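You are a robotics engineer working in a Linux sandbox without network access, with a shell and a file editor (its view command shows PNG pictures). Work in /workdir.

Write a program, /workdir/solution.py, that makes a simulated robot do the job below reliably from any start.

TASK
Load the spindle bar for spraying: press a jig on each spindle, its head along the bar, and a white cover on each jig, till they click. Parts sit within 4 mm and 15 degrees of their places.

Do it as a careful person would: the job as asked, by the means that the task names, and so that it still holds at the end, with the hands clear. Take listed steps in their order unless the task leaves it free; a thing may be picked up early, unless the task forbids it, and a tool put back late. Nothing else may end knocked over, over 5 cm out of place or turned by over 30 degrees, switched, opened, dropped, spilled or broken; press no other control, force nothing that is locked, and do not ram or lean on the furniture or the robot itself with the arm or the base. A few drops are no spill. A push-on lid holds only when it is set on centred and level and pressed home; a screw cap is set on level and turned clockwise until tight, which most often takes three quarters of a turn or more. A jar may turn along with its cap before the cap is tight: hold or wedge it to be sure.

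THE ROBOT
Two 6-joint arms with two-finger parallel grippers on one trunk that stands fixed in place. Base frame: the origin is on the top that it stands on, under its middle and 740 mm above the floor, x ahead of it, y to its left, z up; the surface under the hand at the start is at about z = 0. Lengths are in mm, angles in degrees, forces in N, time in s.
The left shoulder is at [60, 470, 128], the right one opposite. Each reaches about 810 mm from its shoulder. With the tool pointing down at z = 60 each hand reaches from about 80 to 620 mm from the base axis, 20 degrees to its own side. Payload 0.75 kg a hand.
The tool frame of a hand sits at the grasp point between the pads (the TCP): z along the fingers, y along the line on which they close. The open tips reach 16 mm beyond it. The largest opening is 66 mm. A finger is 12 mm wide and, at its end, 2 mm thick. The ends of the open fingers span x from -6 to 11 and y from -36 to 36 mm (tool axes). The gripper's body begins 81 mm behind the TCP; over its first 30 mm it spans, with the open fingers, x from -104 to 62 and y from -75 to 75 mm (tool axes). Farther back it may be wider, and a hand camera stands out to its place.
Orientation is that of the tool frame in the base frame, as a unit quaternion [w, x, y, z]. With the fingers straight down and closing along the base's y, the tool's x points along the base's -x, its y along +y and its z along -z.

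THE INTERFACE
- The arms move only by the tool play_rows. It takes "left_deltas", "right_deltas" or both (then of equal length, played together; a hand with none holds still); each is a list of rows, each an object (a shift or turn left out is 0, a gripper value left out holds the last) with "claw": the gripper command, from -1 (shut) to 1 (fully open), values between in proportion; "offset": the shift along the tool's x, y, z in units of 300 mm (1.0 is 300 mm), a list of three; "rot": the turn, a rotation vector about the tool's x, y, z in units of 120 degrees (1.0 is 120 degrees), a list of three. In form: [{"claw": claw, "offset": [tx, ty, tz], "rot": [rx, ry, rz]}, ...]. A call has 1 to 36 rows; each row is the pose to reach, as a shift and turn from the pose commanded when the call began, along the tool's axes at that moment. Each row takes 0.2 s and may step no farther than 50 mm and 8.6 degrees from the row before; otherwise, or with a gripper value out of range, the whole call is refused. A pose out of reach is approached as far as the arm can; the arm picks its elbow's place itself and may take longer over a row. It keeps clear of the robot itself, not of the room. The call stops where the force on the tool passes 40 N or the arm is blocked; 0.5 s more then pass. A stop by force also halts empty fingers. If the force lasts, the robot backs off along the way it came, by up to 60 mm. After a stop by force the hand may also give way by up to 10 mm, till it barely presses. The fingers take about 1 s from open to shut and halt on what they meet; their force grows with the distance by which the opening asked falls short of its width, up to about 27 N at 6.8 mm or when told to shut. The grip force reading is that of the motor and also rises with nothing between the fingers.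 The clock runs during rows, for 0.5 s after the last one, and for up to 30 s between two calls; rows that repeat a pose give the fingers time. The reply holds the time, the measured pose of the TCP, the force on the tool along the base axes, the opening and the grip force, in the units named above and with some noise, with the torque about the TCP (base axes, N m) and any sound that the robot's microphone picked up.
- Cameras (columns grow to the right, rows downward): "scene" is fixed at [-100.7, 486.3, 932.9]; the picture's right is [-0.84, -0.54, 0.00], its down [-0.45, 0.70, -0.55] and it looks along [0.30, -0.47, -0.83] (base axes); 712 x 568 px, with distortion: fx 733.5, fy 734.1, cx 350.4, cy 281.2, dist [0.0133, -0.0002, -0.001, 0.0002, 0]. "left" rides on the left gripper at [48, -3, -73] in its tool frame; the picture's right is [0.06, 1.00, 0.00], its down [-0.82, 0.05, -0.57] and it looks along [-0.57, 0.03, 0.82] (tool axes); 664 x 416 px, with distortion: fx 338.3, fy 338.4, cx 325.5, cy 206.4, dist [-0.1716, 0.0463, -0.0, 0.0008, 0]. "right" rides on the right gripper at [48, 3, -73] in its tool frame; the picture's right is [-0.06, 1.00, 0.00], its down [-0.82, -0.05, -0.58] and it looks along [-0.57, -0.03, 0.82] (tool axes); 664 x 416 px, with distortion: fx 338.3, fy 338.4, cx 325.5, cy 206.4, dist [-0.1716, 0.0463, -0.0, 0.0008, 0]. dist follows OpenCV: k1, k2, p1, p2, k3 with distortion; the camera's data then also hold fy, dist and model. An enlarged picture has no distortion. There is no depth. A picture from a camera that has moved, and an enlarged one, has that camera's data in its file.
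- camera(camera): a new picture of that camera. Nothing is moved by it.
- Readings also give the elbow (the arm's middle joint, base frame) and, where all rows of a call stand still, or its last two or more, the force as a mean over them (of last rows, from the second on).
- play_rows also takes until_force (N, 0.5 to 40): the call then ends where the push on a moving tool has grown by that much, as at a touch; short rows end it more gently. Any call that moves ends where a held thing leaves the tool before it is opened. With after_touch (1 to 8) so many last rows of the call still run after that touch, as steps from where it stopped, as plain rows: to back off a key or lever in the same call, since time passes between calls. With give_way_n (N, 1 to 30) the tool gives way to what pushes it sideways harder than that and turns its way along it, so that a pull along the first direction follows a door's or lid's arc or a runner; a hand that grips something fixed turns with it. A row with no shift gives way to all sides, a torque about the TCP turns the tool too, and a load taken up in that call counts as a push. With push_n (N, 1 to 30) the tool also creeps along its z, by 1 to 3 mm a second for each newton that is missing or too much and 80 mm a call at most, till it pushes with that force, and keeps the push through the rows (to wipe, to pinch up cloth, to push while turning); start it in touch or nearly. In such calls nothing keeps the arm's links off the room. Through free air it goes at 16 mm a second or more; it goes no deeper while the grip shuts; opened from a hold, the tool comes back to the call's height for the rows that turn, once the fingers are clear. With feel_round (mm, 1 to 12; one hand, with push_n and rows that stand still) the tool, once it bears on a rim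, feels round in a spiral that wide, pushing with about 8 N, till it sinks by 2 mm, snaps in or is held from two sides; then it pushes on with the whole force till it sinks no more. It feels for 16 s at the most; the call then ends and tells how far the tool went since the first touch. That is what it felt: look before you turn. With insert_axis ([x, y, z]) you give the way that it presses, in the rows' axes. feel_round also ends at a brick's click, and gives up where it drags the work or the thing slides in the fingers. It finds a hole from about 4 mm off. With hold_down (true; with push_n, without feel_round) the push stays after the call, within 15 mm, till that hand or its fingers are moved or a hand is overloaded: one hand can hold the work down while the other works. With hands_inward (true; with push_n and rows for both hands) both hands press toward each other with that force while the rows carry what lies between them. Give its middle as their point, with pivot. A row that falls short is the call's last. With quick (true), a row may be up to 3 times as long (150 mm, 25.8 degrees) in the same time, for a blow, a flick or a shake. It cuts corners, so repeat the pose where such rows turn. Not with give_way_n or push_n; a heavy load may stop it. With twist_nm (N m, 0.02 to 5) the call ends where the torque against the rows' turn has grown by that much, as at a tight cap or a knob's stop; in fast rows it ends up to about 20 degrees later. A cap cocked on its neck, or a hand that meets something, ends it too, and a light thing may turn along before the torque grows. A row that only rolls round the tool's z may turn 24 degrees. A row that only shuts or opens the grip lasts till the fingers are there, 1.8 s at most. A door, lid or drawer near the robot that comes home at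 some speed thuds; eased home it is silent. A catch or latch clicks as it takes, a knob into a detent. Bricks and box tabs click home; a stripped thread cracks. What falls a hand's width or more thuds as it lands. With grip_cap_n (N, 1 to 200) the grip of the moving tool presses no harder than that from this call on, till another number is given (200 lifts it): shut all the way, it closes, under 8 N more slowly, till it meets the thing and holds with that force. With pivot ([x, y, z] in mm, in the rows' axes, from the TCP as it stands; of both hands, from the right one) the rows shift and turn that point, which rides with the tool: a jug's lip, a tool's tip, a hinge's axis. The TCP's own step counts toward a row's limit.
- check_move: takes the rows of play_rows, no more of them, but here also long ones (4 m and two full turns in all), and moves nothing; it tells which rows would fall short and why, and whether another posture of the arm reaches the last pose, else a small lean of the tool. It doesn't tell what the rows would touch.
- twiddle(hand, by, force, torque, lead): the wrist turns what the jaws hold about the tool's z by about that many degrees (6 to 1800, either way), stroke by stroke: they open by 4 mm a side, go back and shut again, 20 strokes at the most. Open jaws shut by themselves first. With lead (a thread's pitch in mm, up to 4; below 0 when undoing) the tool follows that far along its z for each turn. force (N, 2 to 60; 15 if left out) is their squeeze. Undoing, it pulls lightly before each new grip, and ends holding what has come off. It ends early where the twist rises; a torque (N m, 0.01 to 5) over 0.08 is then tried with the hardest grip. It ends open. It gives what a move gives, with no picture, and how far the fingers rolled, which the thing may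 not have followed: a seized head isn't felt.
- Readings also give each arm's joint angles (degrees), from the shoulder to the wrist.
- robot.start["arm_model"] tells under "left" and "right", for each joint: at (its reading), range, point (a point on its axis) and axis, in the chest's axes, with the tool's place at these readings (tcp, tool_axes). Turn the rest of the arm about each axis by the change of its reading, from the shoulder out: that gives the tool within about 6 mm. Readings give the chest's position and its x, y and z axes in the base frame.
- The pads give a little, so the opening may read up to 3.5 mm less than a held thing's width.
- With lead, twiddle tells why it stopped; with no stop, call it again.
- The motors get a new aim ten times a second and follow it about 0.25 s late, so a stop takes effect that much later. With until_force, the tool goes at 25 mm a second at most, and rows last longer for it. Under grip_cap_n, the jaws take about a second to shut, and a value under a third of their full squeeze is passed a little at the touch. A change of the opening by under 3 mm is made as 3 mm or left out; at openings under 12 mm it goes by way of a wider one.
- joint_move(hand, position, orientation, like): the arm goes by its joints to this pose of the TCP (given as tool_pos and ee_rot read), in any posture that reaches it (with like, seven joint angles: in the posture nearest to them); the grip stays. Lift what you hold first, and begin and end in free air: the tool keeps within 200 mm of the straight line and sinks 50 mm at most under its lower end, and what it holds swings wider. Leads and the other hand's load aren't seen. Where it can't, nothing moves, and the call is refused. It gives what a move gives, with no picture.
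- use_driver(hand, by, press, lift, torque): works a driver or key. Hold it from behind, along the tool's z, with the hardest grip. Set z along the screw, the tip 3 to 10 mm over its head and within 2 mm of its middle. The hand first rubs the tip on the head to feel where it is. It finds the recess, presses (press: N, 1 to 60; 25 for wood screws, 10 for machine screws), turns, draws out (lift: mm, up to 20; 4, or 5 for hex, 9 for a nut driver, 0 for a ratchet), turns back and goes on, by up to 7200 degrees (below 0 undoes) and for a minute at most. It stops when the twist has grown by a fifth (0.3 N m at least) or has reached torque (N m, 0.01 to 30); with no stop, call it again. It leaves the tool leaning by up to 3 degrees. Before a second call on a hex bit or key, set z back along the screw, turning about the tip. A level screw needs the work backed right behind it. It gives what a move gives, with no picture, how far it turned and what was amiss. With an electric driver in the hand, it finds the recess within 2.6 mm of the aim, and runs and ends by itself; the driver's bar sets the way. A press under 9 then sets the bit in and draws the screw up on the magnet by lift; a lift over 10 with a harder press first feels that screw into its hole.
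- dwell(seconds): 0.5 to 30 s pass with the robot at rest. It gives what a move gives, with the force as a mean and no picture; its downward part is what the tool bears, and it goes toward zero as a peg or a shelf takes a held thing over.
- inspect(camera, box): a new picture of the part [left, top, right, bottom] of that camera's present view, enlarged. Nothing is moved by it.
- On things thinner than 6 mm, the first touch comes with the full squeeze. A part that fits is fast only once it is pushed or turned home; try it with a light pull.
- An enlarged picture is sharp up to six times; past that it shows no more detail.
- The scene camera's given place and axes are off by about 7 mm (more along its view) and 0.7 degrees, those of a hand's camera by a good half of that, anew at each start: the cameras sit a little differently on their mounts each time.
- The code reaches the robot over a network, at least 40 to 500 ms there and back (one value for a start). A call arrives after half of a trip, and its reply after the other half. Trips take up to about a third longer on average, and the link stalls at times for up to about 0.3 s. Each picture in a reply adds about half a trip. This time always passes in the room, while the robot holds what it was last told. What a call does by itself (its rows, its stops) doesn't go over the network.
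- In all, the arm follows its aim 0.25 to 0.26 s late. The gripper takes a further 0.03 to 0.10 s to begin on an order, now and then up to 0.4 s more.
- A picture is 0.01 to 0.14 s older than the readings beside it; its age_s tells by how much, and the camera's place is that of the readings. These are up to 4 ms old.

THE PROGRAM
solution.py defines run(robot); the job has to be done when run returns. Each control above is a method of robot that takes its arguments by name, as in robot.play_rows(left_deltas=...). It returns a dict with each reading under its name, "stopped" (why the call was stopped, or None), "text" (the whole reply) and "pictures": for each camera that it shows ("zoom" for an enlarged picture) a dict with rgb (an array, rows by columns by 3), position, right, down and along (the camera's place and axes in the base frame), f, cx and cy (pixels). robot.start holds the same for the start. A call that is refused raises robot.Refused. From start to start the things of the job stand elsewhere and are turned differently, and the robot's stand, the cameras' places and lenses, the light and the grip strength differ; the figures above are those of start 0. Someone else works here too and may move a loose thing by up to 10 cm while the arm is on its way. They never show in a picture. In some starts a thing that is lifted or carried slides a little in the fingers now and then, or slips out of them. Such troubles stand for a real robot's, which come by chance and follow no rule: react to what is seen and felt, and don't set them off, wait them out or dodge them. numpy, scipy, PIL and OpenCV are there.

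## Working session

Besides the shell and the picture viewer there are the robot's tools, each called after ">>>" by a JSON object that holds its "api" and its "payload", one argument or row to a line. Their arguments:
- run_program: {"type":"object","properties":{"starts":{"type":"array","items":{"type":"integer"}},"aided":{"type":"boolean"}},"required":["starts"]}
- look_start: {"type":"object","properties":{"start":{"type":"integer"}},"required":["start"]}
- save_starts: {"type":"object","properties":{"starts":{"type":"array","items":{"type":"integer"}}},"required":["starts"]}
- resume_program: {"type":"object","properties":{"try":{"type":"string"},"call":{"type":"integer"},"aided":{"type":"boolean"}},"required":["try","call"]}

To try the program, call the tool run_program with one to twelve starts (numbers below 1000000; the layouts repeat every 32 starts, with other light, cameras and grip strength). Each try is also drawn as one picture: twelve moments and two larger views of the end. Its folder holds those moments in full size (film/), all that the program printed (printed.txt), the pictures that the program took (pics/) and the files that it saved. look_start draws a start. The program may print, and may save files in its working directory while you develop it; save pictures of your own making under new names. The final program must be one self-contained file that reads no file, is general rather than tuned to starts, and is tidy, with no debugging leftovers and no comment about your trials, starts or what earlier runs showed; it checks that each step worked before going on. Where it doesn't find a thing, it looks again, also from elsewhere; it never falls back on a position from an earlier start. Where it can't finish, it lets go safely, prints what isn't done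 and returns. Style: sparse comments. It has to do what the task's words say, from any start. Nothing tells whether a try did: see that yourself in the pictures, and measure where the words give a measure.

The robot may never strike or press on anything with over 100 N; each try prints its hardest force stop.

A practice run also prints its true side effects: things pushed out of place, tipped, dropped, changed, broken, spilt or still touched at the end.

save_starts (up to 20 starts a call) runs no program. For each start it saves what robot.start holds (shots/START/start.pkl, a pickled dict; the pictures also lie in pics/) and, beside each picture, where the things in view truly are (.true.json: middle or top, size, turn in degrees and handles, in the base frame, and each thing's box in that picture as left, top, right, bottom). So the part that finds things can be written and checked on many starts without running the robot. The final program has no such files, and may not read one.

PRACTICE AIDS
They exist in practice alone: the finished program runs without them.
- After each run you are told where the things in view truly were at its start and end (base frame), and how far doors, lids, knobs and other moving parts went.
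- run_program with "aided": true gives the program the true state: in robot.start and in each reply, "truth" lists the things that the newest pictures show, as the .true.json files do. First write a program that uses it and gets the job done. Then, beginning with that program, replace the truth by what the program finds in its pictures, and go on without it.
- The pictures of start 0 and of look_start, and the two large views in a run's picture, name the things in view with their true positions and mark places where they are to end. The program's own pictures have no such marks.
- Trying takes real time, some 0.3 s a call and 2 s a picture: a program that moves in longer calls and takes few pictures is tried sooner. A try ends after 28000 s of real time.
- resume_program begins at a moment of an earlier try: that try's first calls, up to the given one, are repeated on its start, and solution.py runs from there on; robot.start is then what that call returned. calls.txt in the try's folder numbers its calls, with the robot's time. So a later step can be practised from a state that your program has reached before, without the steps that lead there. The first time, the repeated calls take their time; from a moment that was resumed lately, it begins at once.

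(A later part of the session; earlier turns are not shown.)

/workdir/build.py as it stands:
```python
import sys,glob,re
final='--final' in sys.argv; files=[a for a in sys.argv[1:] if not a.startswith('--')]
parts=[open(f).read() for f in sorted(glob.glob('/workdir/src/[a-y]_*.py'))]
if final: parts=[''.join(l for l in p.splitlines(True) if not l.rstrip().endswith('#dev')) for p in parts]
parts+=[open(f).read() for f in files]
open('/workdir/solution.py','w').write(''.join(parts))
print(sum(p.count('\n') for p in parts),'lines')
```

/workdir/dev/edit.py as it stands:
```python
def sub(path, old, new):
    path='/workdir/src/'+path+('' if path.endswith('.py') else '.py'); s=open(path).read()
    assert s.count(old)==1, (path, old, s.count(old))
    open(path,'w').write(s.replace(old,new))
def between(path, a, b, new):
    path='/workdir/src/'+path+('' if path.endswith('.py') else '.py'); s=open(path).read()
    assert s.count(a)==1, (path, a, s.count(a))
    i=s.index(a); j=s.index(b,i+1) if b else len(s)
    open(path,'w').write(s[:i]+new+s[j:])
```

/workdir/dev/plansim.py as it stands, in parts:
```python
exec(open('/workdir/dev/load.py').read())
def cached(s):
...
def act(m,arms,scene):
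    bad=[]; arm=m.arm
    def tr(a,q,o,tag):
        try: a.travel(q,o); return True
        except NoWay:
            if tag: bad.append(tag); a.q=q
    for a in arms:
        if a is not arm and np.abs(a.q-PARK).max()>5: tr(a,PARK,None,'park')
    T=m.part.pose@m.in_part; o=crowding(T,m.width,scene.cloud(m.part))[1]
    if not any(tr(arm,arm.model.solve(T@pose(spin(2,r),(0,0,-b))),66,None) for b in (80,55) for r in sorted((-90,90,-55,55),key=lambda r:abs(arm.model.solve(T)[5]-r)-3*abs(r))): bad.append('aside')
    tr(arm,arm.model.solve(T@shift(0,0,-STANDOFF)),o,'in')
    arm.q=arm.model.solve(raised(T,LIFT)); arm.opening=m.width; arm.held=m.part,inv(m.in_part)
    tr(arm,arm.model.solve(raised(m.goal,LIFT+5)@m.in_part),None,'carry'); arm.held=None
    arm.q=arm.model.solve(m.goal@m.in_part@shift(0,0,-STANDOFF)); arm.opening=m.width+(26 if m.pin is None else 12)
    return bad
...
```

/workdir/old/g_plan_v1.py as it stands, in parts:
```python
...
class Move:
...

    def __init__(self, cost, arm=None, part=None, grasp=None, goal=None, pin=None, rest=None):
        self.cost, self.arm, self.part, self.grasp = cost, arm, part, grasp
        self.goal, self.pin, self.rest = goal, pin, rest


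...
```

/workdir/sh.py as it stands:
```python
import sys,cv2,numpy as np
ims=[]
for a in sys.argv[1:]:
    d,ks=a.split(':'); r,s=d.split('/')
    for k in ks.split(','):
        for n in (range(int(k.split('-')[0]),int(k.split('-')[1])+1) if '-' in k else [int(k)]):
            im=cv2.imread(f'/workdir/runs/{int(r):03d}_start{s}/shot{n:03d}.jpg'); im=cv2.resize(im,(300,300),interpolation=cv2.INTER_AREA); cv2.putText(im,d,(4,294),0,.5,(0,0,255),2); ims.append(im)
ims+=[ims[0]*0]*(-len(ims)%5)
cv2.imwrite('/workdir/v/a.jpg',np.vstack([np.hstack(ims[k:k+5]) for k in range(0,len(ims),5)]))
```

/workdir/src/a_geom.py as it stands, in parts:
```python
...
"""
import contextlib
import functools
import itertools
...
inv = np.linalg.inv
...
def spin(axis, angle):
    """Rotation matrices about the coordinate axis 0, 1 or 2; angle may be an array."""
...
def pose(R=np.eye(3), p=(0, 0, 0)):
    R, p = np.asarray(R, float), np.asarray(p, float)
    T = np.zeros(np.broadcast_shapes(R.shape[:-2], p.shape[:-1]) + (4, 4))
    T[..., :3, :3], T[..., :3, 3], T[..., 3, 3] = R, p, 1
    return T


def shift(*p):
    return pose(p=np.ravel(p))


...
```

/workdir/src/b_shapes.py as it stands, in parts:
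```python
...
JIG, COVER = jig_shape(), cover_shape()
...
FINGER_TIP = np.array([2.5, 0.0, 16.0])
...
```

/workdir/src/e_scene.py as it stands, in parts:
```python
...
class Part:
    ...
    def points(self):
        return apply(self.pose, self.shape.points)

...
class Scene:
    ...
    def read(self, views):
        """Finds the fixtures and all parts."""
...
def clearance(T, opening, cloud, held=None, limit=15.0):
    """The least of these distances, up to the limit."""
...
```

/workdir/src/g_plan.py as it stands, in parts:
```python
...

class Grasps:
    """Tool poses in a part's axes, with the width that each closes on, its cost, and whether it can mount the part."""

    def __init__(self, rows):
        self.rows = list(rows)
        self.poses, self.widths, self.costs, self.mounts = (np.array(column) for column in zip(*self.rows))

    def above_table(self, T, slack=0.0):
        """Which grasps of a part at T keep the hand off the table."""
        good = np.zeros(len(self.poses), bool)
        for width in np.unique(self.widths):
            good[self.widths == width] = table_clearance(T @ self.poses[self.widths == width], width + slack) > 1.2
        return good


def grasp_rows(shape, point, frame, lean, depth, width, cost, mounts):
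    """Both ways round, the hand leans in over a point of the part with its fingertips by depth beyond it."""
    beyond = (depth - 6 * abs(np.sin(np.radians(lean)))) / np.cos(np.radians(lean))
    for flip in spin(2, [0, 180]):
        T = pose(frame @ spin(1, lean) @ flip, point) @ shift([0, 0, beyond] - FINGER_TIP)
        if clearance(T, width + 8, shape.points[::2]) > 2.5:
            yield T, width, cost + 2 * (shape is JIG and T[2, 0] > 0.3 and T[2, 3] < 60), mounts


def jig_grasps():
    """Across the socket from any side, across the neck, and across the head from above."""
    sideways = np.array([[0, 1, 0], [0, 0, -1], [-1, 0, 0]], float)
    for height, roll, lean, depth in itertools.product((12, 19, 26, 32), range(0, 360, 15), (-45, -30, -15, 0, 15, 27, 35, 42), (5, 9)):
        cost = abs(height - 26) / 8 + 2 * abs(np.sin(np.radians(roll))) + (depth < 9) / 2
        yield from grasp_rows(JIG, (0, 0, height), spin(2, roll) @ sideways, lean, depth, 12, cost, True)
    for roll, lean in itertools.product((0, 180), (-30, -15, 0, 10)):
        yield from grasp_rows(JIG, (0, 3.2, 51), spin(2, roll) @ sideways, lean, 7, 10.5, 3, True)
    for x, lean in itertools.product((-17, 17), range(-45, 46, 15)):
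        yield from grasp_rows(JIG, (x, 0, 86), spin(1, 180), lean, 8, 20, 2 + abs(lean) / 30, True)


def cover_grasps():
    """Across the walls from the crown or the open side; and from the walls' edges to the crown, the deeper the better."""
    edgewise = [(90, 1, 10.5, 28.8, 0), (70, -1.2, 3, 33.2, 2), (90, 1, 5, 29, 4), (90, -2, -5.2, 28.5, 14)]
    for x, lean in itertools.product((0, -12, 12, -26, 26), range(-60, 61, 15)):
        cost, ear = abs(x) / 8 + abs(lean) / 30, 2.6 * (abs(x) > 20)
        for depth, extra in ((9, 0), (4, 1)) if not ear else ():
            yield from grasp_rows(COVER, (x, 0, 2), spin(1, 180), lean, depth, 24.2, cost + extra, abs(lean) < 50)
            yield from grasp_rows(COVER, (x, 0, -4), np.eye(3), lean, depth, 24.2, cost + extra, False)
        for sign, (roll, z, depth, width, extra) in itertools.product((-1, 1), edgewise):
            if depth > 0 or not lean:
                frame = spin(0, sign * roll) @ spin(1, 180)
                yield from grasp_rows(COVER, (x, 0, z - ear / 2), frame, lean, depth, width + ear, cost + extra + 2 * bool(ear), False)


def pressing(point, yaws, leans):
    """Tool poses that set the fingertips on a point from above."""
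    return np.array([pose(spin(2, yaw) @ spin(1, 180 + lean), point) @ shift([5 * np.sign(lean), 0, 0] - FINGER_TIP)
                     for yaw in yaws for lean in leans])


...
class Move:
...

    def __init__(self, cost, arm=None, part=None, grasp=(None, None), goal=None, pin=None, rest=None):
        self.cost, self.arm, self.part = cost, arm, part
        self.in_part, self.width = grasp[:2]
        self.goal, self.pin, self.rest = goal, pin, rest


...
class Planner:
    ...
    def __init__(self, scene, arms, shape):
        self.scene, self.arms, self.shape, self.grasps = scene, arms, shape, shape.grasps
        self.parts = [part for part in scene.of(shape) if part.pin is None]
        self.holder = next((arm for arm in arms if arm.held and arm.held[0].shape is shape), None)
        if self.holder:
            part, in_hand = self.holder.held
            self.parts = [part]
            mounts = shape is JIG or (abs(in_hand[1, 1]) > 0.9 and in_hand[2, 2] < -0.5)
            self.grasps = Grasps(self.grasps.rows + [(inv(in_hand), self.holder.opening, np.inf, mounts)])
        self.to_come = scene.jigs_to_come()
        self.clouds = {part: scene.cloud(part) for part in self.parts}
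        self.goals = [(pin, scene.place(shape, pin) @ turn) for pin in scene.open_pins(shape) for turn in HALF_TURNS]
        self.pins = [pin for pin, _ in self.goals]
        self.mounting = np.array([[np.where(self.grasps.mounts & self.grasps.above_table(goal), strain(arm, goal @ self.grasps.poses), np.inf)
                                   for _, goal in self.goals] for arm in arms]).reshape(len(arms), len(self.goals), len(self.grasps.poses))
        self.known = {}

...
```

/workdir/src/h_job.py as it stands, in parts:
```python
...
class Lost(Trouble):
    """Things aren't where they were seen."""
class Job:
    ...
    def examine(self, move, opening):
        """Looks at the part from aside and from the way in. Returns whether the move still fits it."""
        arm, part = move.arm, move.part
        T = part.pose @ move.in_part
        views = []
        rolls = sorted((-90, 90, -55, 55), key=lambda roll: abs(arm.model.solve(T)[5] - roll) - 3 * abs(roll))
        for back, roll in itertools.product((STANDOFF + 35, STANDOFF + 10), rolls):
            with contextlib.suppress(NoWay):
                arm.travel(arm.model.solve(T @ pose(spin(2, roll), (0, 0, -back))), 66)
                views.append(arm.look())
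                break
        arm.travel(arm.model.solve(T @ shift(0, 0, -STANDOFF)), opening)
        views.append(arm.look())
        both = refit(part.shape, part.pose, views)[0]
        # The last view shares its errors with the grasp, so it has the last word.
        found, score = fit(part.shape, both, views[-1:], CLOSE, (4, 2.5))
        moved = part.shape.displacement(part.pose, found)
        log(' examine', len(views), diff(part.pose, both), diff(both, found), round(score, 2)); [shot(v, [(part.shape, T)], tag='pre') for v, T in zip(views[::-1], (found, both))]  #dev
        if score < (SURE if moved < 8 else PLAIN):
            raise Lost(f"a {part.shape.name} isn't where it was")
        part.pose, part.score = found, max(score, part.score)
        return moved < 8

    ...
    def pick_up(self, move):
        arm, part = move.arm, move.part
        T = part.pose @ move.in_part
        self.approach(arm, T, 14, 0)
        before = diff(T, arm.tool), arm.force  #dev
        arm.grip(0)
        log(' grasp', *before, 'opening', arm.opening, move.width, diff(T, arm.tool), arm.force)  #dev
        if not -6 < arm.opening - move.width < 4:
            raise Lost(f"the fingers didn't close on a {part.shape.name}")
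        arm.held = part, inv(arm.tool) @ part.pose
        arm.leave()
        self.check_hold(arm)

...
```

```bash
cd /workdir && python - <<'E'
import sys; sys.path.insert(0,'/workdir/dev')
from edit import *
between('g_plan','class Grasps:','    def above_table','''# A tool pose in a part's axes, the width between the fingers there, and whether the part can be mounted so.
# Where the hand is aside of the part, the closing fingers draw the part to their middle.
Grasp = collections.namedtuple("Grasp", "pose width cost mounts aside", defaults=[0.0])


class Grasps:
    def __init__(self, rows):
        self.rows = list(rows)
        self.poses, self.widths, self.costs, self.mounts, _ = (np.array(column) for column in zip(*self.rows))

''')
between('g_plan','def grasp_rows(','def jig_grasps','''def grasp_rows(shape, point, frame, lean, depth, width, cost, mounts, asides=()):
    """Both ways round, the hand leans in over a point of the part with its fingertips by depth beyond it."""
    beyond = (depth - 6 * abs(np.sin(np.radians(lean)))) / np.cos(np.radians(lean))
    for flip in spin(2, [0, 180]):
        T = pose(frame @ spin(1, lean) @ flip, point) @ shift([0, 0, beyond] - FINGER_TIP)
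        if clearance(T, width + 8, shape.points[::2]) > 2.5:
            yield Grasp(T, width, cost + 2 * (shape is JIG and T[2, 0] > 0.3 and T[2, 3] < 60), mounts)
            for aside in asides:
                yield Grasp(T @ shift(0, aside, 0), width + 2 * abs(aside), cost + 8 + abs(aside) / 5, False, aside)


''')
sub('g_plan','''        yield from grasp_rows(JIG, (0, 0, height), spin(2, roll) @ sideways, lean, depth, 12, cost, True)
''','''        asides = (-20, -10, 10, 20) if (height, roll % 180, depth) == (26, 0, 5) else ()
        yield from grasp_rows(JIG, (0, 0, height), spin(2, roll) @ sideways, lean, depth, 12, cost, True, asides)
''')
between('g_plan','        for depth, extra in ((9, 0), (4, 1)) if not ear else ():','def pressing(','''        for depth, extra in ((9, 0), (4, 1)) if not ear else ():
            asides = (-14, 14) if x == extra == 0 else ()
            yield from grasp_rows(COVER, (x, 0, 2), spin(1, 180), lean, depth, 24.2, cost + extra, abs(lean) < 50, asides)
            yield from grasp_rows(COVER, (x, 0, -4), np.eye(3), lean, depth, 24.2, cost + extra, False, asides)
        for sign, (roll, z, depth, width, extra) in itertools.product((-1, 1), edgewise):
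            if depth > 0 or not lean:
                frame, asides = spin(0, sign * roll) @ spin(1, 180), (-12, 12) if x == extra == 0 else ()
                yield from grasp_rows(COVER, (x, 0, z - ear / 2), frame, lean, depth, width + ear, cost + extra + ear, False, asides)


''')
sub('g_plan','''grasp=(None, None), goal=None, pin=None, rest=None):
        self.cost, self.arm, self.part = cost, arm, part
        self.in_part, self.width = grasp[:2]
''','''grasp=None, goal=None, pin=None, rest=None):
        self.cost, self.arm, self.part, self.grasp = cost, arm, part, grasp
''')
sub('g_plan','[(inv(in_hand), self.holder.opening, np.inf, mounts)]','[Grasp(inv(in_hand), self.holder.opening, np.inf, mounts)]')
sub('a_geom','import contextlib\n','import collections\nimport contextlib\n')
s=open('src/h_job.py').read().replace('move.in_part','move.grasp.pose').replace('move.width','move.grasp.width'); open('src/h_job.py','w').write(s)
s=open('dev/plansim.py').read().replace('m.in_part','m.grasp.pose').replace('m.width','m.grasp.width').replace('''"sh"[m.grasp.width in (28.5,31.1)]''','''("a" if m.grasp.aside else "sh"[m.grasp.width in (28.5,31.1)])'''); open('dev/plansim.py','w').write(s)
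sub('h_job','''        if not -6 < arm.opening - move.grasp.width < 4:
            raise Lost(f"the fingers didn't close on a {part.shape.name}")
        arm.held = part, inv(arm.tool) @ part.pose
''','''        if not -6 < arm.opening + 2 * abs(move.grasp.aside) - move.grasp.width < 4:
            raise Lost(f"the fingers didn't close on a {part.shape.name}")
        arm.held = part, shift(0, move.grasp.aside, 0) @ inv(arm.tool) @ part.pose
''')
E
(OMP_NUM_THREADS=1 python dev/plansim.py v 21 > /tmp/p0.txt 2>&1 & OMP_NUM_THREADS=1 python dev/plansim.py q 22 5 > /tmp/p1.txt 2>&1; wait); cat /tmp/p0.txt /tmp/p1.txt
```

```text
21 J 12 r [286. -17.   9.] -> 0 1.4 pick 0.0 tip[ 0 -2 25] a[ 0.  -0.9 -0.5] x[ 0.   0.5 -0.9] 4.4s []
21 J 12 l [323. 173.   9.] -> 3 3.1 pick 0.7 tip[ 0 -2 25] a[ 0.  -0.8 -0.6] x[ 0.   0.6 -0.8] 4.5s []
21 J 10.5 l [291. 243.   9.] -> 4 7.4 pick 2.1 tip[ 0 -3 50] a[ 0.  -1.  -0.2] x[ 0.   0.2 -1. ] 4.0s []
21 J 12 l [329. 349.   9.] -> (array([385., 403.]), np.float64(0.05)) 10.0 pick 0.0 tip[ 0 -3 27] a[ 0.  -1.   0.3] x[0.  0.3 1. ] 5.1s []
21 J 12 l [360. 360.   9.] -> 5 2.6 pick 0.0 tip[ 0 -2 25] a[ 0.  -0.8 -0.6] x[ 0.   0.6 -0.8] 3.3s []
21 J 12 l [459. 157.  43.] -> (array([317., 375.]), np.float64(0.0)) 22.7 pick 6.7 tip[-1  0 33] a[-0.6  0.4  0.7] x[-0.6  0.4 -0.7] 3.9s []
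21 J 12 l [360. 400.  11.] -> 2 1.4 pick 0.0 tip[ 0  6 23] a[ 0.   0.9 -0.5] x[-0.  -0.5 -0.9] 1.3s []
21 J 52 l [112. 321.   9.] -> (array([160., 210.]), np.float64(0.22)) 38.8 pick 10.1 tip[20 -3 27] a[ 0.  -1.   0.3] x[ 0.  -0.3 -1. ] 1.6s []
21 J 12 r [160. 160.   9.] -> 1 3.6 pick 0.1 tip[ 0 -1 25] a[ 0.  -0.7 -0.7] x[ 0.  -0.7  0.7] 1.0s []
21 C 24.2 r [ 230. -130.   19.] -> 0 5.4 pick 3.9 tip[ 0  0 -2] a[ 0.  0. -1.] x[1. 0. 0.] 1.5s []
21 C 28.8 r [151.  62.  12.] -> (array([160.,  80.]), np.float64(0.0)) 9.0 pick 0.0 tip[-4 -8  1] a[-0.5 -0.9 -0. ] x[-0.9  0.5  0. ] 8.1s []
21 C 24.2 l [160.  80.  36.] -> 5 2.1 pick 0.0 tip[-5  0 -3] a[-0.7  0.  -0.7] x[ 0.7  0.  -0.7] 0.4s []
21 C 28.8 r [ 364. -315.   12.] -> (array([ 360., -360.]), np.float64(0.0)) 9.2 pick 0.0 tip[-4 -8  1] a[-0.5 -0.9 -0. ] x[-0.9  0.5  0. ] 8.0s []
21 C 24.2 r [ 360. -360.   36.] -> 2 2.0 pick 0.0 tip[-3  0 -4] a[-0.5  0.  -0.9] x[-0.9  0.   0.5] 1.7s ['in']
21 C 28.8 l [129. -25.  12.] -> (array([200., -40.]), np.float64(0.0)) 9.9 pick 0.0 tip[4 7 1] a[ 0.5  0.9 -0. ] x[ 0.9 -0.5  0. ] 6.4s []
21 C 24.2 r [200. -40.  36.] -> 1 2.2 pick 0.6 tip[ 3  0 -4] a[ 0.5  0.  -0.9] x[0.9 0.  0.5] 0.6s []
21 C 28.8 r [  80. -251.   12.] -> (array([ 360., -360.]), np.float64(0.0)) 10.2 pick 0.0 tip[ 4 -7  1] a[ 0.5 -0.9 -0. ] x[ 0.9  0.5 -0. ] 4.0s []
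21 C 24.2 r [ 360. -360.   36.] -> 3 2.1 pick 0.0 tip[ 3  0 -4] a[ 0.5  0.  -0.9] x[0.9 0.  0.5] 0.5s []
21 C 28.8 l [ 71. 186.  12.] -> (array([320., 240.]), np.float64(0.0)) 11.1 pick 0.0 tip[-4 -8  1] a[-0.5 -0.9 -0. ] x[-0.9  0.5  0. ] 2.7s []
21 C 24.2 l [320. 240.  36.] -> 4 3.3 pick 0.0 tip[0 0 2] a[-0.7  0.  -0.7] x[-0.7  0.   0.7] 0.4s []
21 20 J0:1 J3:3 J4:7 Js:10 J5:3 Js:23(7) J2:1 Ja:39(10) J1:4 C0:5 Cs:9 C5:2 Cs:9 C2:2!in Cs:10 C1:2 Cs:10 C3:2 Cs:11 C4:3 63s
22 18 J4:1 J0:3 Cs:10 J3:6 J5:17(12) Cs:21 J1:1 J2:1 C5:2 C3:2 Cs:9 C0:2 Cs:10 C4:2 Cs:9 C2:2 Cs:23(6) C1:2 47s
5 22 J4:4 J5:3 Cs:17 J3:5 Cs:59(21) Js:9 J2:2 Js:13 J1:5 Js:8 J0:1 C4:2 Cs:9 C5:2 Cs:10 C0:2 Cs:11 C3:3 Cs:14 C2:2 Cs:15 C1:3 56s
```

```bash
cd /workdir && python build.py exp/base.py && python -c "import solution" && rm -f log.txt
```

```text
1900 lines
```

>>> {"api": "run_program", "payload": {
  "starts": [21,22,5,20,1]
}}

```text
start 21: the program ran to its end; ended at 1586 s after 995 calls; force stops 0; side effects: none; picture: runs/024_start21/film.png
truly, at the start (base frame, mm): clean jig middle [116.0, 321.0, 8.0], turned -66.0 degrees; clean jig middle [295.0, 243.0, 8.0], turned 159.0 degrees; clean jig middle [327.0, 174.0, 8.0], turned -19.0 degrees; clean jig middle [332.0, 349.0, 8.0], turned -119.0 degrees; clean jig middle [463.0, 158.0, 43.0], turned 92.0 degrees; clean jig middle [290.0, -17.0, 8.0], turned -147.0 degrees; bare cover middle [155.0, 61.0, 12.0], turned -8.0 degrees; bare cover middle [368.0, -314.0, 12.0], turned -59.0 degrees; bare cover middle [235.0, -129.0, 20.0], turned -90.0 degrees; bare cover middle [133.0, -25.0, 12.0], turned 40.0 degrees; bare cover middle [75.0, 186.0, 12.0], turned -82.0 degrees; bare cover middle [84.0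, -251.0, 12.0], turned -95.0 degrees; scrap tray middle [350.0, 750.0, 15.0], turned -90.0 degrees; supply blister tray middle [235.0, -170.0, 8.0], turned -90.0 degrees
truly, at the end (base frame, mm): clean jig middle [385.0, -45.0, 86.0], turned 90.0 degrees; clean jig middle [385.0, 135.0, 86.0], turned 90.0 degrees; clean jig middle [385.0, 45.0, 86.0], turned 89.0 degrees; clean jig middle [385.0, 225.0, 86.0], turned 92.0 degrees; clean jig middle [385.0, -135.0, 86.0], turned -90.0 degrees; clean jig middle [385.0, -225.0, 86.0], turned 90.0 degrees; bare cover middle [385.0, 45.0, 124.0], turned 90.0 degrees; bare cover middle [385.0, -135.0, 124.0], turned -89.0 degrees; bare cover middle [385.0, -225.0, 124.0], turned -90.0 degrees; bare cover middle [385.0, 225.0, 124.0], turned 90.0 degrees; bare cover middle [385.0, 135.0, 124.0], turned 90.0 degrees; bare cover middle [385.0, -45.0, 124.0], turned 90.0 degrees; scrap tray middle [350.0, 750.0, 15.0], turned -90.0 degrees
Trouble: a jig isn't where it was
Trouble: it isn't clear how a cover lies in the fingers
Trouble: no free way
Trouble: it isn't clear how a cover lies in the fingers
All six jigs and covers are home.

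start 22: the program ran to its end; ended at 1330 s after 840 calls; force stops 0; side effects: none; picture: runs/024_start22/film.png
truly, at the start (base frame, mm): clean jig middle [144.0, 163.0, 8.0], turned -60.0 degrees; clean jig middle [415.0, 253.0, 35.0], turned 48.0 degrees; clean jig middle [352.0, 370.0, 8.0], turned 175.0 degrees; clean jig middle [419.0, 109.0, 29.0], turned 73.0 degrees; clean jig middle [122.0, -126.0, 8.0], turned 62.0 degrees; clean jig middle [382.0, -203.0, 8.0], turned -1.0 degrees; bare cover middle [251.0, 217.0, 12.0], turned 104.0 degrees; bare cover middle [197.0, -11.0, 12.0], turned -83.0 degrees; bare cover middle [381.0, -63.0, 12.0], turned 105.0 degrees; bare cover middle [295.0, -282.0, 12.0], turned 8.0 degrees; bare cover middle [351.0, 38.0, 12.0], turned -85.0 degrees; bare cover middle [232.0, 33.0, 12.0], turned -49.0 degrees; supply blister tray middle [285.0, -120.0, 8.0], turned -90.0 degrees; leaflet middle [572.0, 114.0, 133.0], turned -94.0 degrees
truly, at the end (base frame, mm): clean jig middle [435.0, 185.0, 86.0], turned 89.0 degrees; clean jig middle [435.0, 275.0, 86.0], turned -89.0 degrees; clean jig middle [435.0, 5.0, 86.0], turned 88.0 degrees; clean jig middle [435.0, 95.0, 86.0], turned 90.0 degrees; clean jig middle [435.0, -175.0, 86.0], turned 91.0 degrees; clean jig middle [435.0, -85.0, 86.0], turned 91.0 degrees; bare cover middle [435.0, 5.0, 124.0], turned 89.0 degrees; bare cover middle [435.0, 275.0, 124.0], turned 90.0 degrees; bare cover middle [435.0, 95.0, 124.0], turned 90.0 degrees; bare cover middle [435.0, -175.0, 124.0], turned -90.0 degrees; bare cover middle [435.0, 185.0, 124.0], turned 89.0 degrees; bare cover middle [435.0, -85.0, 124.0], turned -90.0 degrees
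All six jigs and covers are home.

start 5: the program ran to its end; ended at 2094 s after 1259 calls; force stops 0; side effects: none; picture: runs/024_start5/film.png
truly, at the start (base frame, mm): clean jig middle [317.0, 159.0, 15.0], turned -27.0 degrees; clean jig middle [114.0, 244.0, 28.0], turned 71.0 degrees; clean jig middle [357.0, 304.0, 8.0], turned -96.0 degrees; clean jig middle [174.0, 169.0, 9.0], turned 155.0 degrees; clean jig middle [155.0, 249.0, 8.0], turned 94.0 degrees; clean jig middle [231.0, -38.0, 8.0], turned -102.0 degrees; bare cover middle [324.0, -3.0, 12.0], turned 65.0 degrees; bare cover middle [34.0, -210.0, 12.0], turned -9.0 degrees; bare cover middle [113.0, 52.0, 12.0], turned -174.0 degrees; bare cover middle [91.0, -70.0, 12.0], turned -104.0 degrees; bare cover middle [339.0, -150.0, 12.0], turned 85.0 degrees; bare cover middle [175.0, -315.0, 12.0], turned -7.0 degrees; leaflet middle [549.0, -49.0, 133.0], turned -96.0 degrees; supply blister tray middle [235.0, -170.0, 8.0], turned -90.0 degrees
truly, at the end (base frame, mm): clean jig middle [385.0, 135.0, 86.0], turned -91.0 degrees; clean jig middle [385.0, -45.0, 86.0], turned -89.0 degrees; clean jig middle [385.0, 45.0, 86.0], turned 90.0 degrees; clean jig middle [385.0, -225.0, 86.0], turned 90.0 degrees; clean jig middle [385.0, -135.0, 86.0], turned 90.0 degrees; clean jig middle [385.0, 225.0, 86.0], turned 90.0 degrees; bare cover middle [385.0, 135.0, 124.0], turned -90.0 degrees; bare cover middle [385.0, -135.0, 124.0], turned 90.0 degrees; bare cover middle [385.0, 45.0, 124.0], turned -90.0 degrees; bare cover middle [385.0, 225.0, 124.0], turned 90.0 degrees; bare cover middle [332.0, -152.0, 16.0], turned 86.0 degrees; bare cover middle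 [385.0, -39.0, 122.0], turned -90.0 degrees; scrap tray middle [350.0, 750.0, 15.0], turned -90.0 degrees
Trouble: stopped in row 3 (right hand): the held thing left the tool; the commanded pose is now the measured one
Trouble: a cover isn't where it was
Trouble: stopped in row 6 (left hand): the held thing left the tool; the commanded pose is now the measured one
Trouble: stopped in row 16 (right hand): the held thing left the tool; the commanded pose is now the measured one
Trouble: a cover isn't where it was
Not done: cover on spindle 1

start 20: the program ran to its end; ended at 1391 s after 784 calls; force stops 0; side effects: none; picture: runs/024_start20/film.png
truly, at the start (base frame, mm): clean jig middle [353.0, 367.0, 31.0], turned 168.0 degrees; clean jig middle [355.0, 108.0, 8.0], turned 155.0 degrees; clean jig middle [329.0, -25.0, 8.0], turned -93.0 degrees; clean jig middle [310.0, 362.0, 12.0], turned 158.0 degrees; clean jig middle [295.0, 104.0, 55.0], turned -3.0 degrees; clean jig middle [134.0, 135.0, 8.0], turned 43.0 degrees; bare cover middle [199.0, -72.0, 12.0], turned 89.0 degrees; bare cover middle [120.0, -114.0, 12.0], turned 152.0 degrees; bare cover middle [204.0, 26.0, 12.0], turned -31.0 degrees; bare cover middle [388.0, -92.0, 12.0], turned 86.0 degrees; bare cover middle [273.0, -358.0, 12.0], turned -115.0 degrees; bare cover middle [243.0, -211.0, 20.0], turned -90.0 degrees; supply blister tray middle [285.0, -170.0, 8.0], turned -90.0 degrees; leaflet middle [582.0, 63.0, 133.0], turned -91.0 degrees
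truly, at the end (base frame, mm): clean jig middle [435.0, -135.0, 86.0], turned -89.0 degrees; clean jig middle [435.0, 135.0, 86.0], turned 89.0 degrees; clean jig middle [435.0, -225.0, 86.0], turned 90.0 degrees; clean jig middle [435.0, 45.0, 86.0], turned 89.0 degrees; clean jig middle [435.0, -45.0, 86.0], turned -90.0 degrees; clean jig middle [435.0, 225.0, 86.0], turned 91.0 degrees; bare cover middle [435.0, 225.0, 124.0], turned 90.0 degrees; bare cover middle [435.0, 45.0, 124.0], turned -90.0 degrees; bare cover middle [435.0, 135.0, 124.0], turned 90.0 degrees; bare cover middle [435.0, -225.0, 124.0], turned 90.0 degrees; bare cover middle [435.0, -45.0, 124.0], turned 90.0 degrees; bare cover middle [435.0, -135.0, 124.0], turned 90.0 degrees; scrap tray middle [400.0, 750.0, 15.0], turned -90.0 degrees; supply blister tray middle [285.0, -170.0, 8.0], turned -90.0 degrees
All six jigs and covers are home.

start 1: the program ran to its end; ended at 1009 s after 663 calls; force stops 0; side effects: none; picture: runs/024_start1/film.png
truly, at the start (base frame, mm): clean jig middle [435.0, 311.0, 19.0], turned 141.0 degrees; clean jig middle [298.0, 408.0, 9.0], turned 118.0 degrees; clean jig middle [259.0, 416.0, 8.0], turned 31.0 degrees; clean jig middle [365.0, 166.0, 15.0], turned -55.0 degrees; clean jig middle [370.0, 333.0, 8.0], turned 128.0 degrees; clean jig middle [157.0, 2.0, 8.0], turned -167.0 degrees; bare cover middle [385.0, 53.0, 12.0], turned 83.0 degrees; bare cover middle [327.0, -161.0, 20.0], turned -90.0 degrees; bare cover middle [302.0, -289.0, 12.0], turned 92.0 degrees; bare cover middle [231.0, -298.0, 12.0], turned 123.0 degrees; bare cover middle [213.0, 188.0, 12.0], turned -63.0 degrees; bare cover middle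 [243.0, -161.0, 20.0], turned -90.0 degrees; supply blister tray middle [285.0, -120.0, 8.0], turned -90.0 degrees; leaflet middle [599.0, -10.0, 133.0], turned -92.0 degrees
truly, at the end (base frame, mm): clean jig middle [435.0, 275.0, 86.0], turned 90.0 degrees; clean jig middle [435.0, 5.0, 86.0], turned 92.0 degrees; clean jig middle [435.0, 95.0, 86.0], turned 90.0 degrees; clean jig middle [435.0, 185.0, 86.0], turned -91.0 degrees; clean jig middle [435.0, -85.0, 86.0], turned 91.0 degrees; clean jig middle [435.0, -175.0, 86.0], turned 90.0 degrees; bare cover middle [435.0, -85.0, 124.0], turned 90.0 degrees; bare cover middle [435.0, -175.0, 124.0], turned 90.0 degrees; bare cover middle [435.0, 5.0, 124.0], turned 91.0 degrees; bare cover middle [435.0, 185.0, 124.0], turned 90.0 degrees; bare cover middle [435.0, 275.0, 124.0], turned 90.0 degrees; bare cover middle [435.0, 95.0, 124.0], turned -90.0 degrees
All six jigs and covers are home.
```

```bash
cd /workdir && grep -n -E "SURVEY|MOVE|TROUBLE|!!|REPLAN|ASIDE|PRESS|seat|leave" runs/024_start5/log.txt | cut -c1-260 | tail -62
```

```text
65:   !! left ['heard: snap'] None 326.6
68: seat True [ 0.4 -0.7 -1.1 -0.9 -0.  -0.2] 0.84
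69:[21]MOVE right cover [ 337.3 -150.4   12.1] (array([240., -40.]), array([ 0., -1.,  0.])) 59.8 tip[-13   3   1] a[-0.3  1.  -0. ] x[1.  0.3 0. ] 36.0 278.9
72:   !! right [] stopped in row 3 (right hand): the held thing left the tool; the commanded pose is now the measured one 362.2
73:TROUBLE Trouble stopped in row 3 (right hand): the held thing left the tool; the commanded pose is now the measured one
85:SURVEY 26 j40.59 j30.67 j50.57 j[110, 244, 30]0.64 j[171, 169, 9]0.62 j[152, 249, 9]0.60 c[173, -315, 12]0.85 c[33, -210, 12]0.84 c[89, -71, 12]0.82 c[111, 51, 12]0.81 c[320, 118, 36]0.67 c[351, 529, 68]0.54
86:MOVE left jig [110.2 243.7  30. ] 2 6.2 tip[ 0 10 51] a[0. 1. 0.] x[ 0.  0. -1.] 22.5 415.2
100:   !! left ['heard: snap'] None 540.9
103: seat True [-0.5  0.9 -0.6  0.7  0.1  0.5] 0.82
104:[29]MOVE left jig [152.4 248.7   9. ] (array([175. ,  43.3]), array([0. , 1. , 0.1])) 8.4 tip[ 0 -3 25] a[ 0.  -1.  -0.3] x[ 0.   0.3 -1. ] 24.0 544.7
107:  leave [0.3 0.3 0.9] 1.5
111:MOVE right jig [200.    0.1   9. ] 1 1.1 tip[ 0 -2 25] a[ 0.  -0.8 -0.6] x[ 0.   0.6 -0.8] 24.0 459.1
115:[34][35]MOVE right jig [201.1   6.6   8.3] 1 1.1 tip[ 0 -2 25] a[ 0.  -0.8 -0.6] x[ 0.   0.6 -0.8] 24.0 600.5
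132:   !! right ['heard: snap'] None 643.7
135: seat True [-0.5 -0.4 -1.2 -1.2 -0.   0.3] 0.82
136:[41]MOVE left jig [170.9 169.1   9. ] (array([ 95. , 203.3]), array([0. , 1. , 0.1])) 7.8 tip[ 0 -3 25] a[ 0.  -1.  -0.3] x[ 0.   0.3 -1. ] 24.0 582.8
139:  leave [-0.4  0.   0.9] 0.7
143:MOVE right jig [120.  160.1   9. ] 0 1.4 tip[ 0 -1 25] a[ 0.  -0.7 -0.7] x[ 0.   0.7 -0.7] 24.0 653.5
157:   !! right ['heard: snap'] None 745.6
160: seat True [-0.2  0.2 -1.4 -0.3 -0.2 -0.2] 0.83
161:[51]MOVE left cover [350.8 529.3  67.9] 5 1.4 tip[ 0  0 -7] a[ 0.  0. -1.] x[1. 0. 0.] 36.2 695.4
163:[52][53]TROUBLE Lost a cover isn't where it was
170:SURVEY 26 j40.56 j30.58 j50.58 j20.63 j00.66 j10.66 c[173, -316, 12]0.86 c[33, -210, 12]0.84 c[111, 51, 12]0.80 c[89, -71, 12]0.79 c[331, -152, 16]0.73 c[320, 118, 36]0.68
171:MOVE left cover [319.6 118.4  36.1] 4 2.3 tip[-5  0 -3] a[-0.7  0.  -0.7] x[-0.7  0.   0.7] 36.2 812.1
183:   !! left ['heard: snap'] None 927.6
186: seat True [ 0.2  0.8  0.1  0.8 -0.8 -0.3] 0.88
187:[59]MOVE left cover [110.7  50.8  12.1] (array([120.,  40.]), array([1., 0., 0.])) 9.1 tip[-4  8  1] a[-0.5  0.9 -0. ] x[-0.9 -0.5  0. ] 40.8 931.4
192:[63]   !! left [] stopped in row 6 (left hand): the held thing left the tool; the commanded pose is now the measured one 955.6
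193:TROUBLE Trouble stopped in row 6 (left hand): the held thing left the tool; the commanded pose is now the measured one
200:SURVEY 26 j40.68 j30.59 j50.58 j20.64 j00.62 j10.66 c40.68 c[33, -210, 12]0.86 c[173, -315, 12]0.84 c[89, -71, 12]0.77 c[331, -152, 16]0.70 c[116, -1, 36]0.63
201:MOVE right cover [ 173.1 -315.4   12.1] (array([ 120., -240.]), array([-1.,  0.,  0.])) 9.7 tip[4 7 1] a[ 0.5  0.9 -0. ] x[ 0.9 -0.5  0. ] 40.8 1057.3
207:MOVE right cover [ 119.9 -240.1   36.1] 0 3.0 tip[ 5  0 -3] a[ 0.7  0.  -0.7] x[-0.7  0.  -0.7] 36.2 1112.8
211:[70] REPLAN 2 0.4
226: seat False [ 2.   0.2 -1.6  0.6  0.1  0.2] 0.79
227:[73]PRESS right cover 2 tip[ 0 -5 16] a[ 0.  -0.2 -1. ] x[-0.  -1.   0.2]
236: seat False [ 3.5  0.1 -1.2 -0.1 -1.4 -0.6] 0.58
237:[74]PRESS right cover 2 tip[ 0 -5 16] a[ 0.  -0.2 -1. ] x[-0.  -1.   0.2]
246: seat False [ 3.3  0.1 -2.1 -0.3 -1.1 -0.3] 0.57
247:[75]MOVE left cover [116.2  -1.1  36.1] (array([160., 120.]), array([-1.,  0.,  0.])) 9.8 tip[5 0 1] a[0.7 0.  0.7] x[ 0.7  0.  -0.7] 36.2 1010.8
253:  leave [0.8 0.  0.6] 1.1
254:MOVE left cover [160.2 120.   36.1] 5 2.1 tip[ 5  0 -3] a[ 0.7  0.  -0.7] x[-0.7  0.  -0.7] 36.2 1254.5
258:[82] REPLAN 3 0.3
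267:   !! left ['heard: snap'] None 1299.0
270: seat True [-1.5 -0.2 -0.1  0.7  0.9  0.3] 0.65
271:[85]MOVE right cover [  32.9 -210.1   12.1] (array([120.,  40.]), array([-1.,  0.,  0.])) 9.8 tip[4 7 1] a[ 0.5  0.9 -0. ] x[ 0.9 -0.5  0. ] 40.8 1213.7
275:[88]   !! right ['heard: thud'] stopped in row 16 (right hand): the held thing left the tool; the commanded pose is now the measured one 1334.4
276:TROUBLE Trouble stopped in row 16 (right hand): the held thing left the tool; the commanded pose is now the measured one
283:SURVEY 26 j40.68 j30.67 j50.58 j20.67 j00.64 j10.68 c40.68 c20.67 c30.67 c[89, -71, 12]0.83 c[344, 526, 89]0.69 c[250, 522, 76]0.56
284:MOVE left cover [343.8 525.6  89.4] 5 2.1 tip[ 0  0 -7] a[ 0.  0. -1.] x[-1.  0. -0.] 36.2 1394.4
286:[89][90]TROUBLE Lost a cover isn't where it was
293:SURVEY 26 j40.70 j30.65 j50.58 j20.66 j00.64 j10.59 c40.70 c20.66 c30.65 c[89, -71, 12]0.83 c[331, -152, 16]0.70 c[183, 49, 16]0.68
294:MOVE left cover [183.   48.9  15.7] (array([120.,  40.]), array([-1.,  0.,  0.])) 9.3 tip[3 0 2] a[0.5 0.  0.9] x[ 0.9  0.  -0.5] 36.2 1507.2
300:MOVE right cover [119.9  40.1  36.1] 1 1.6 tip[ 3  0 -4] a[ 0.5  0.  -0.9] x[0.9 0.  0.5] 36.2 1551.5
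309:   !! right ['heard: snap'] None 1680.0
312: seat True [-0.4 -0.1  1.1 -0.4  1.   0.2] 0.83
313:[100]MOVE right cover [ 89.3 -70.7  12.1] (array([120.,  40.]), array([-1.,  0.,  0.])) 13.8 tip[ 0  0 -1] a[ 0.5  0.8 -0.3] x[ 0.9 -0.5  0.2] 40.2 1683.7
319:MOVE left cover [119.9  39.9  36.1] 5 2.1 tip[ 5  0 -3] a[ 0.7  0.  -0.7] x[0.7 0.  0.7] 36.2 1624.5
328:   !! left ['heard: snap'] None 1784.6
331: seat True [-1.5 -0.2  3.2 -0.1  2.9  0.2] 0.73
338:SURVEY 26 j40.66 j30.65 j50.69 j20.62 j00.62 j10.65 c40.66 c20.62 c30.65 c50.69 c10.65 c[331, -152, 16]0.69
345:SURVEY 26 j40.62 j30.65 j50.65 j20.60 j00.67 j10.64 c40.62 c20.60 c30.65 c50.65 c10.64 c[330, -152, 16]0.74
352:SURVEY 26 j40.69 j30.65 j50.69 j20.67 j00.65 j10.68 c40.69 c20.67 c30.65 c50.69 c10.68 c[330, -152, 16]0.74
```

```bash
cd /workdir && sed -n '69,73p;187,193p;201,246p;271,276p' runs/024_start5/log.txt | grep -v "^   F" | cut -c1-230; python sh.py 24/5:21-23,61-63,68-74,86-88
```

```text
[21]MOVE right cover [ 337.3 -150.4   12.1] (array([240., -40.]), array([ 0., -1.,  0.])) 59.8 tip[-13   3   1] a[-0.3  1.  -0. ] x[1.  0.3 0. ] 36.0 278.9
 examine 2 [ 0.2  0.1  0.5 -0.2 -0.  -0.5] [ 0.4 -0.1 -0.1 -1.1  0.   0.1] 0.95
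[22][23] grasp [-3.3 -0.2 -7.   0.5 -0.7 -0.3] [-12.6 -13.3  31.7] opening 30.0 29.0 [-4.  -1.2 -6.8  0.5 -0.8 -0.8] [-12.1 -12.3  28.4]
   !! right [] stopped in row 3 (right hand): the held thing left the tool; the commanded pose is now the measured one 362.2
TROUBLE Trouble stopped in row 3 (right hand): the held thing left the tool; the commanded pose is now the measured one
[59]MOVE left cover [110.7  50.8  12.1] (array([120.,  40.]), array([1., 0., 0.])) 9.1 tip[-4  8  1] a[-0.5  0.9 -0. ] x[-0.9 -0.5  0. ] 40.8 931.4
 examine 2 [-0.1  0.4  0.8 -0.2 -0.3  0.5] [ 0.3 -1.5  0.3 -0.1 -0.1 -1.6] 0.93
[60][61] grasp [-0.   0.6  0.1 -0.1 -0.1  0.2] [ 1.1 -0.5  1.5] opening 27.7 28.8 [-0.1  0.2  0.6  0.  -0.1  0.3] [-0.1 -0.9  0.9]
 in hand [ 0.2  0.   0.3 -1.8  0.9  0.8] 0.83 0.83 27.7
[62] in hand [ 0.1  0.2  0.  -1.  -0.2  0. ] 0.76 0.76 27.7
[63]   !! left [] stopped in row 6 (left hand): the held thing left the tool; the commanded pose is now the measured one 955.6
TROUBLE Trouble stopped in row 6 (left hand): the held thing left the tool; the commanded pose is now the measured one
MOVE right cover [ 173.1 -315.4   12.1] (array([ 120., -240.]), array([-1.,  0.,  0.])) 9.7 tip[4 7 1] a[ 0.5  0.9 -0. ] x[ 0.9 -0.5  0. ] 40.8 1057.3
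 examine 2 [-0.2  1.5  0.4 -0.1  0.3 -0.3] [-0.3 -0.7  0.  -0.6 -0.1  0.9] 0.96
[64][65] grasp [-0.   0.7 -0.4  0.3  0.  -0.1] [1.7 0.2 1.8] opening 28.0 28.8 [ 0.  -0.1  1.   0.2 -0.1  0. ] [0.9 0.8 1.1]
 in hand [-0.3  0.5 -0.  -2.2  0.1 -0.1] 0.84 0.84 28.0
[66] in hand [-0.1  0.4 -0.2 -0.4 -0.8 -0.6] 0.86 0.86 28.0
[67] down [-0.  -0.6 -0.4  0.1  0.2  0.2] [ 0.8 -1.   1.1] 13.1 0.2
MOVE right cover [ 119.9 -240.1   36.1] 0 3.0 tip[ 5  0 -3] a[ 0.7  0.  -0.7] x[-0.7  0.  -0.7] 36.2 1112.8
 examine 2 [ 1.7 -1.8  0.2  6.1 -0.   0.4] [ 0.7  0.  -0.1  0.9  0.3  0.1] 0.71
[68][69] grasp [ 0.1  0.2  0.5 -0.1  0.3  0.1] [-0.5  1.3  0.5] opening 23.5 24.2 [0.3 0.1 0.9 0.  0.3 0.2] [0.9 1.4 2.6]
 in hand [-3.8  0.2 -2.3 -1.  -7.  -0.6] 0.33 0.46 23.5
[70] REPLAN 2 0.4
 in hand [ 1.6 -0.1 -1.8 -0.7 -1.2  0.3] 0.48 0.48 23.5
[71] in hand [ 0.6  0.2 -1.1  0.9  0.1  0.6] 0.56 0.56 23.5
[72]   above [ 0.7 -1.9 35.1 -0.4 -0.3 -0.2] F [ 0.3  0.7 -2.3]
   in [ 0.6  0.4 15.3  0.2 -0.  -0.1] F [ 0.7 -0.2  2.4]
   down [ 0.4  0.6 -2.1  0.2  0.1  0.2] F [-1.5 -3.  -0.5]
   pushed [ 0.8  1.2 -7.2  0.3  0.3  0.4] F [2.6 2.2 1.7]
 seat False [ 2.   0.2 -1.6  0.6  0.1  0.2] 0.79
[73]PRESS right cover 2 tip[ 0 -5 16] a[ 0.  -0.2 -1. ] x[-0.  -1.   0.2]
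 seat False [ 3.5  0.1 -1.2 -0.1 -1.4 -0.6] 0.58
[74]PRESS right cover 2 tip[ 0 -5 16] a[ 0.  -0.2 -1. ] x[-0.  -1.   0.2]
 seat False [ 3.3  0.1 -2.1 -0.3 -1.1 -0.3] 0.57
[85]MOVE right cover [  32.9 -210.1   12.1] (array([120.,  40.]), array([-1.,  0.,  0.])) 9.8 tip[4 7 1] a[ 0.5  0.9 -0. ] x[ 0.9 -0.5  0. ] 40.8 1213.7
 examine 2 [-0.1  1.8  0.3 -0.1  0.1 -0.2] [-0.3 -0.6  0.1 -0.2 -0.   0.8] 0.95
[86][87] grasp [ 0.2  0.  -0.6 -0.1 -0.1  0.1] [0.2 0.2 2.6] opening 27.7 28.8 [ 0.7 -0.2  0.6 -0.   0.2 -0.3] [ 1.1 -0.1  2.9]
 in hand [ 0.4  0.1 -0.  -3.   0.  -0.2] 0.83 0.83 27.7
[88]   !! right ['heard: thud'] stopped in row 16 (right hand): the held thing left the tool; the commanded pose is now the measured one 1334.4
TROUBLE Trouble stopped in row 16 (right hand): the held thing left the tool; the commanded pose is now the measured one
```

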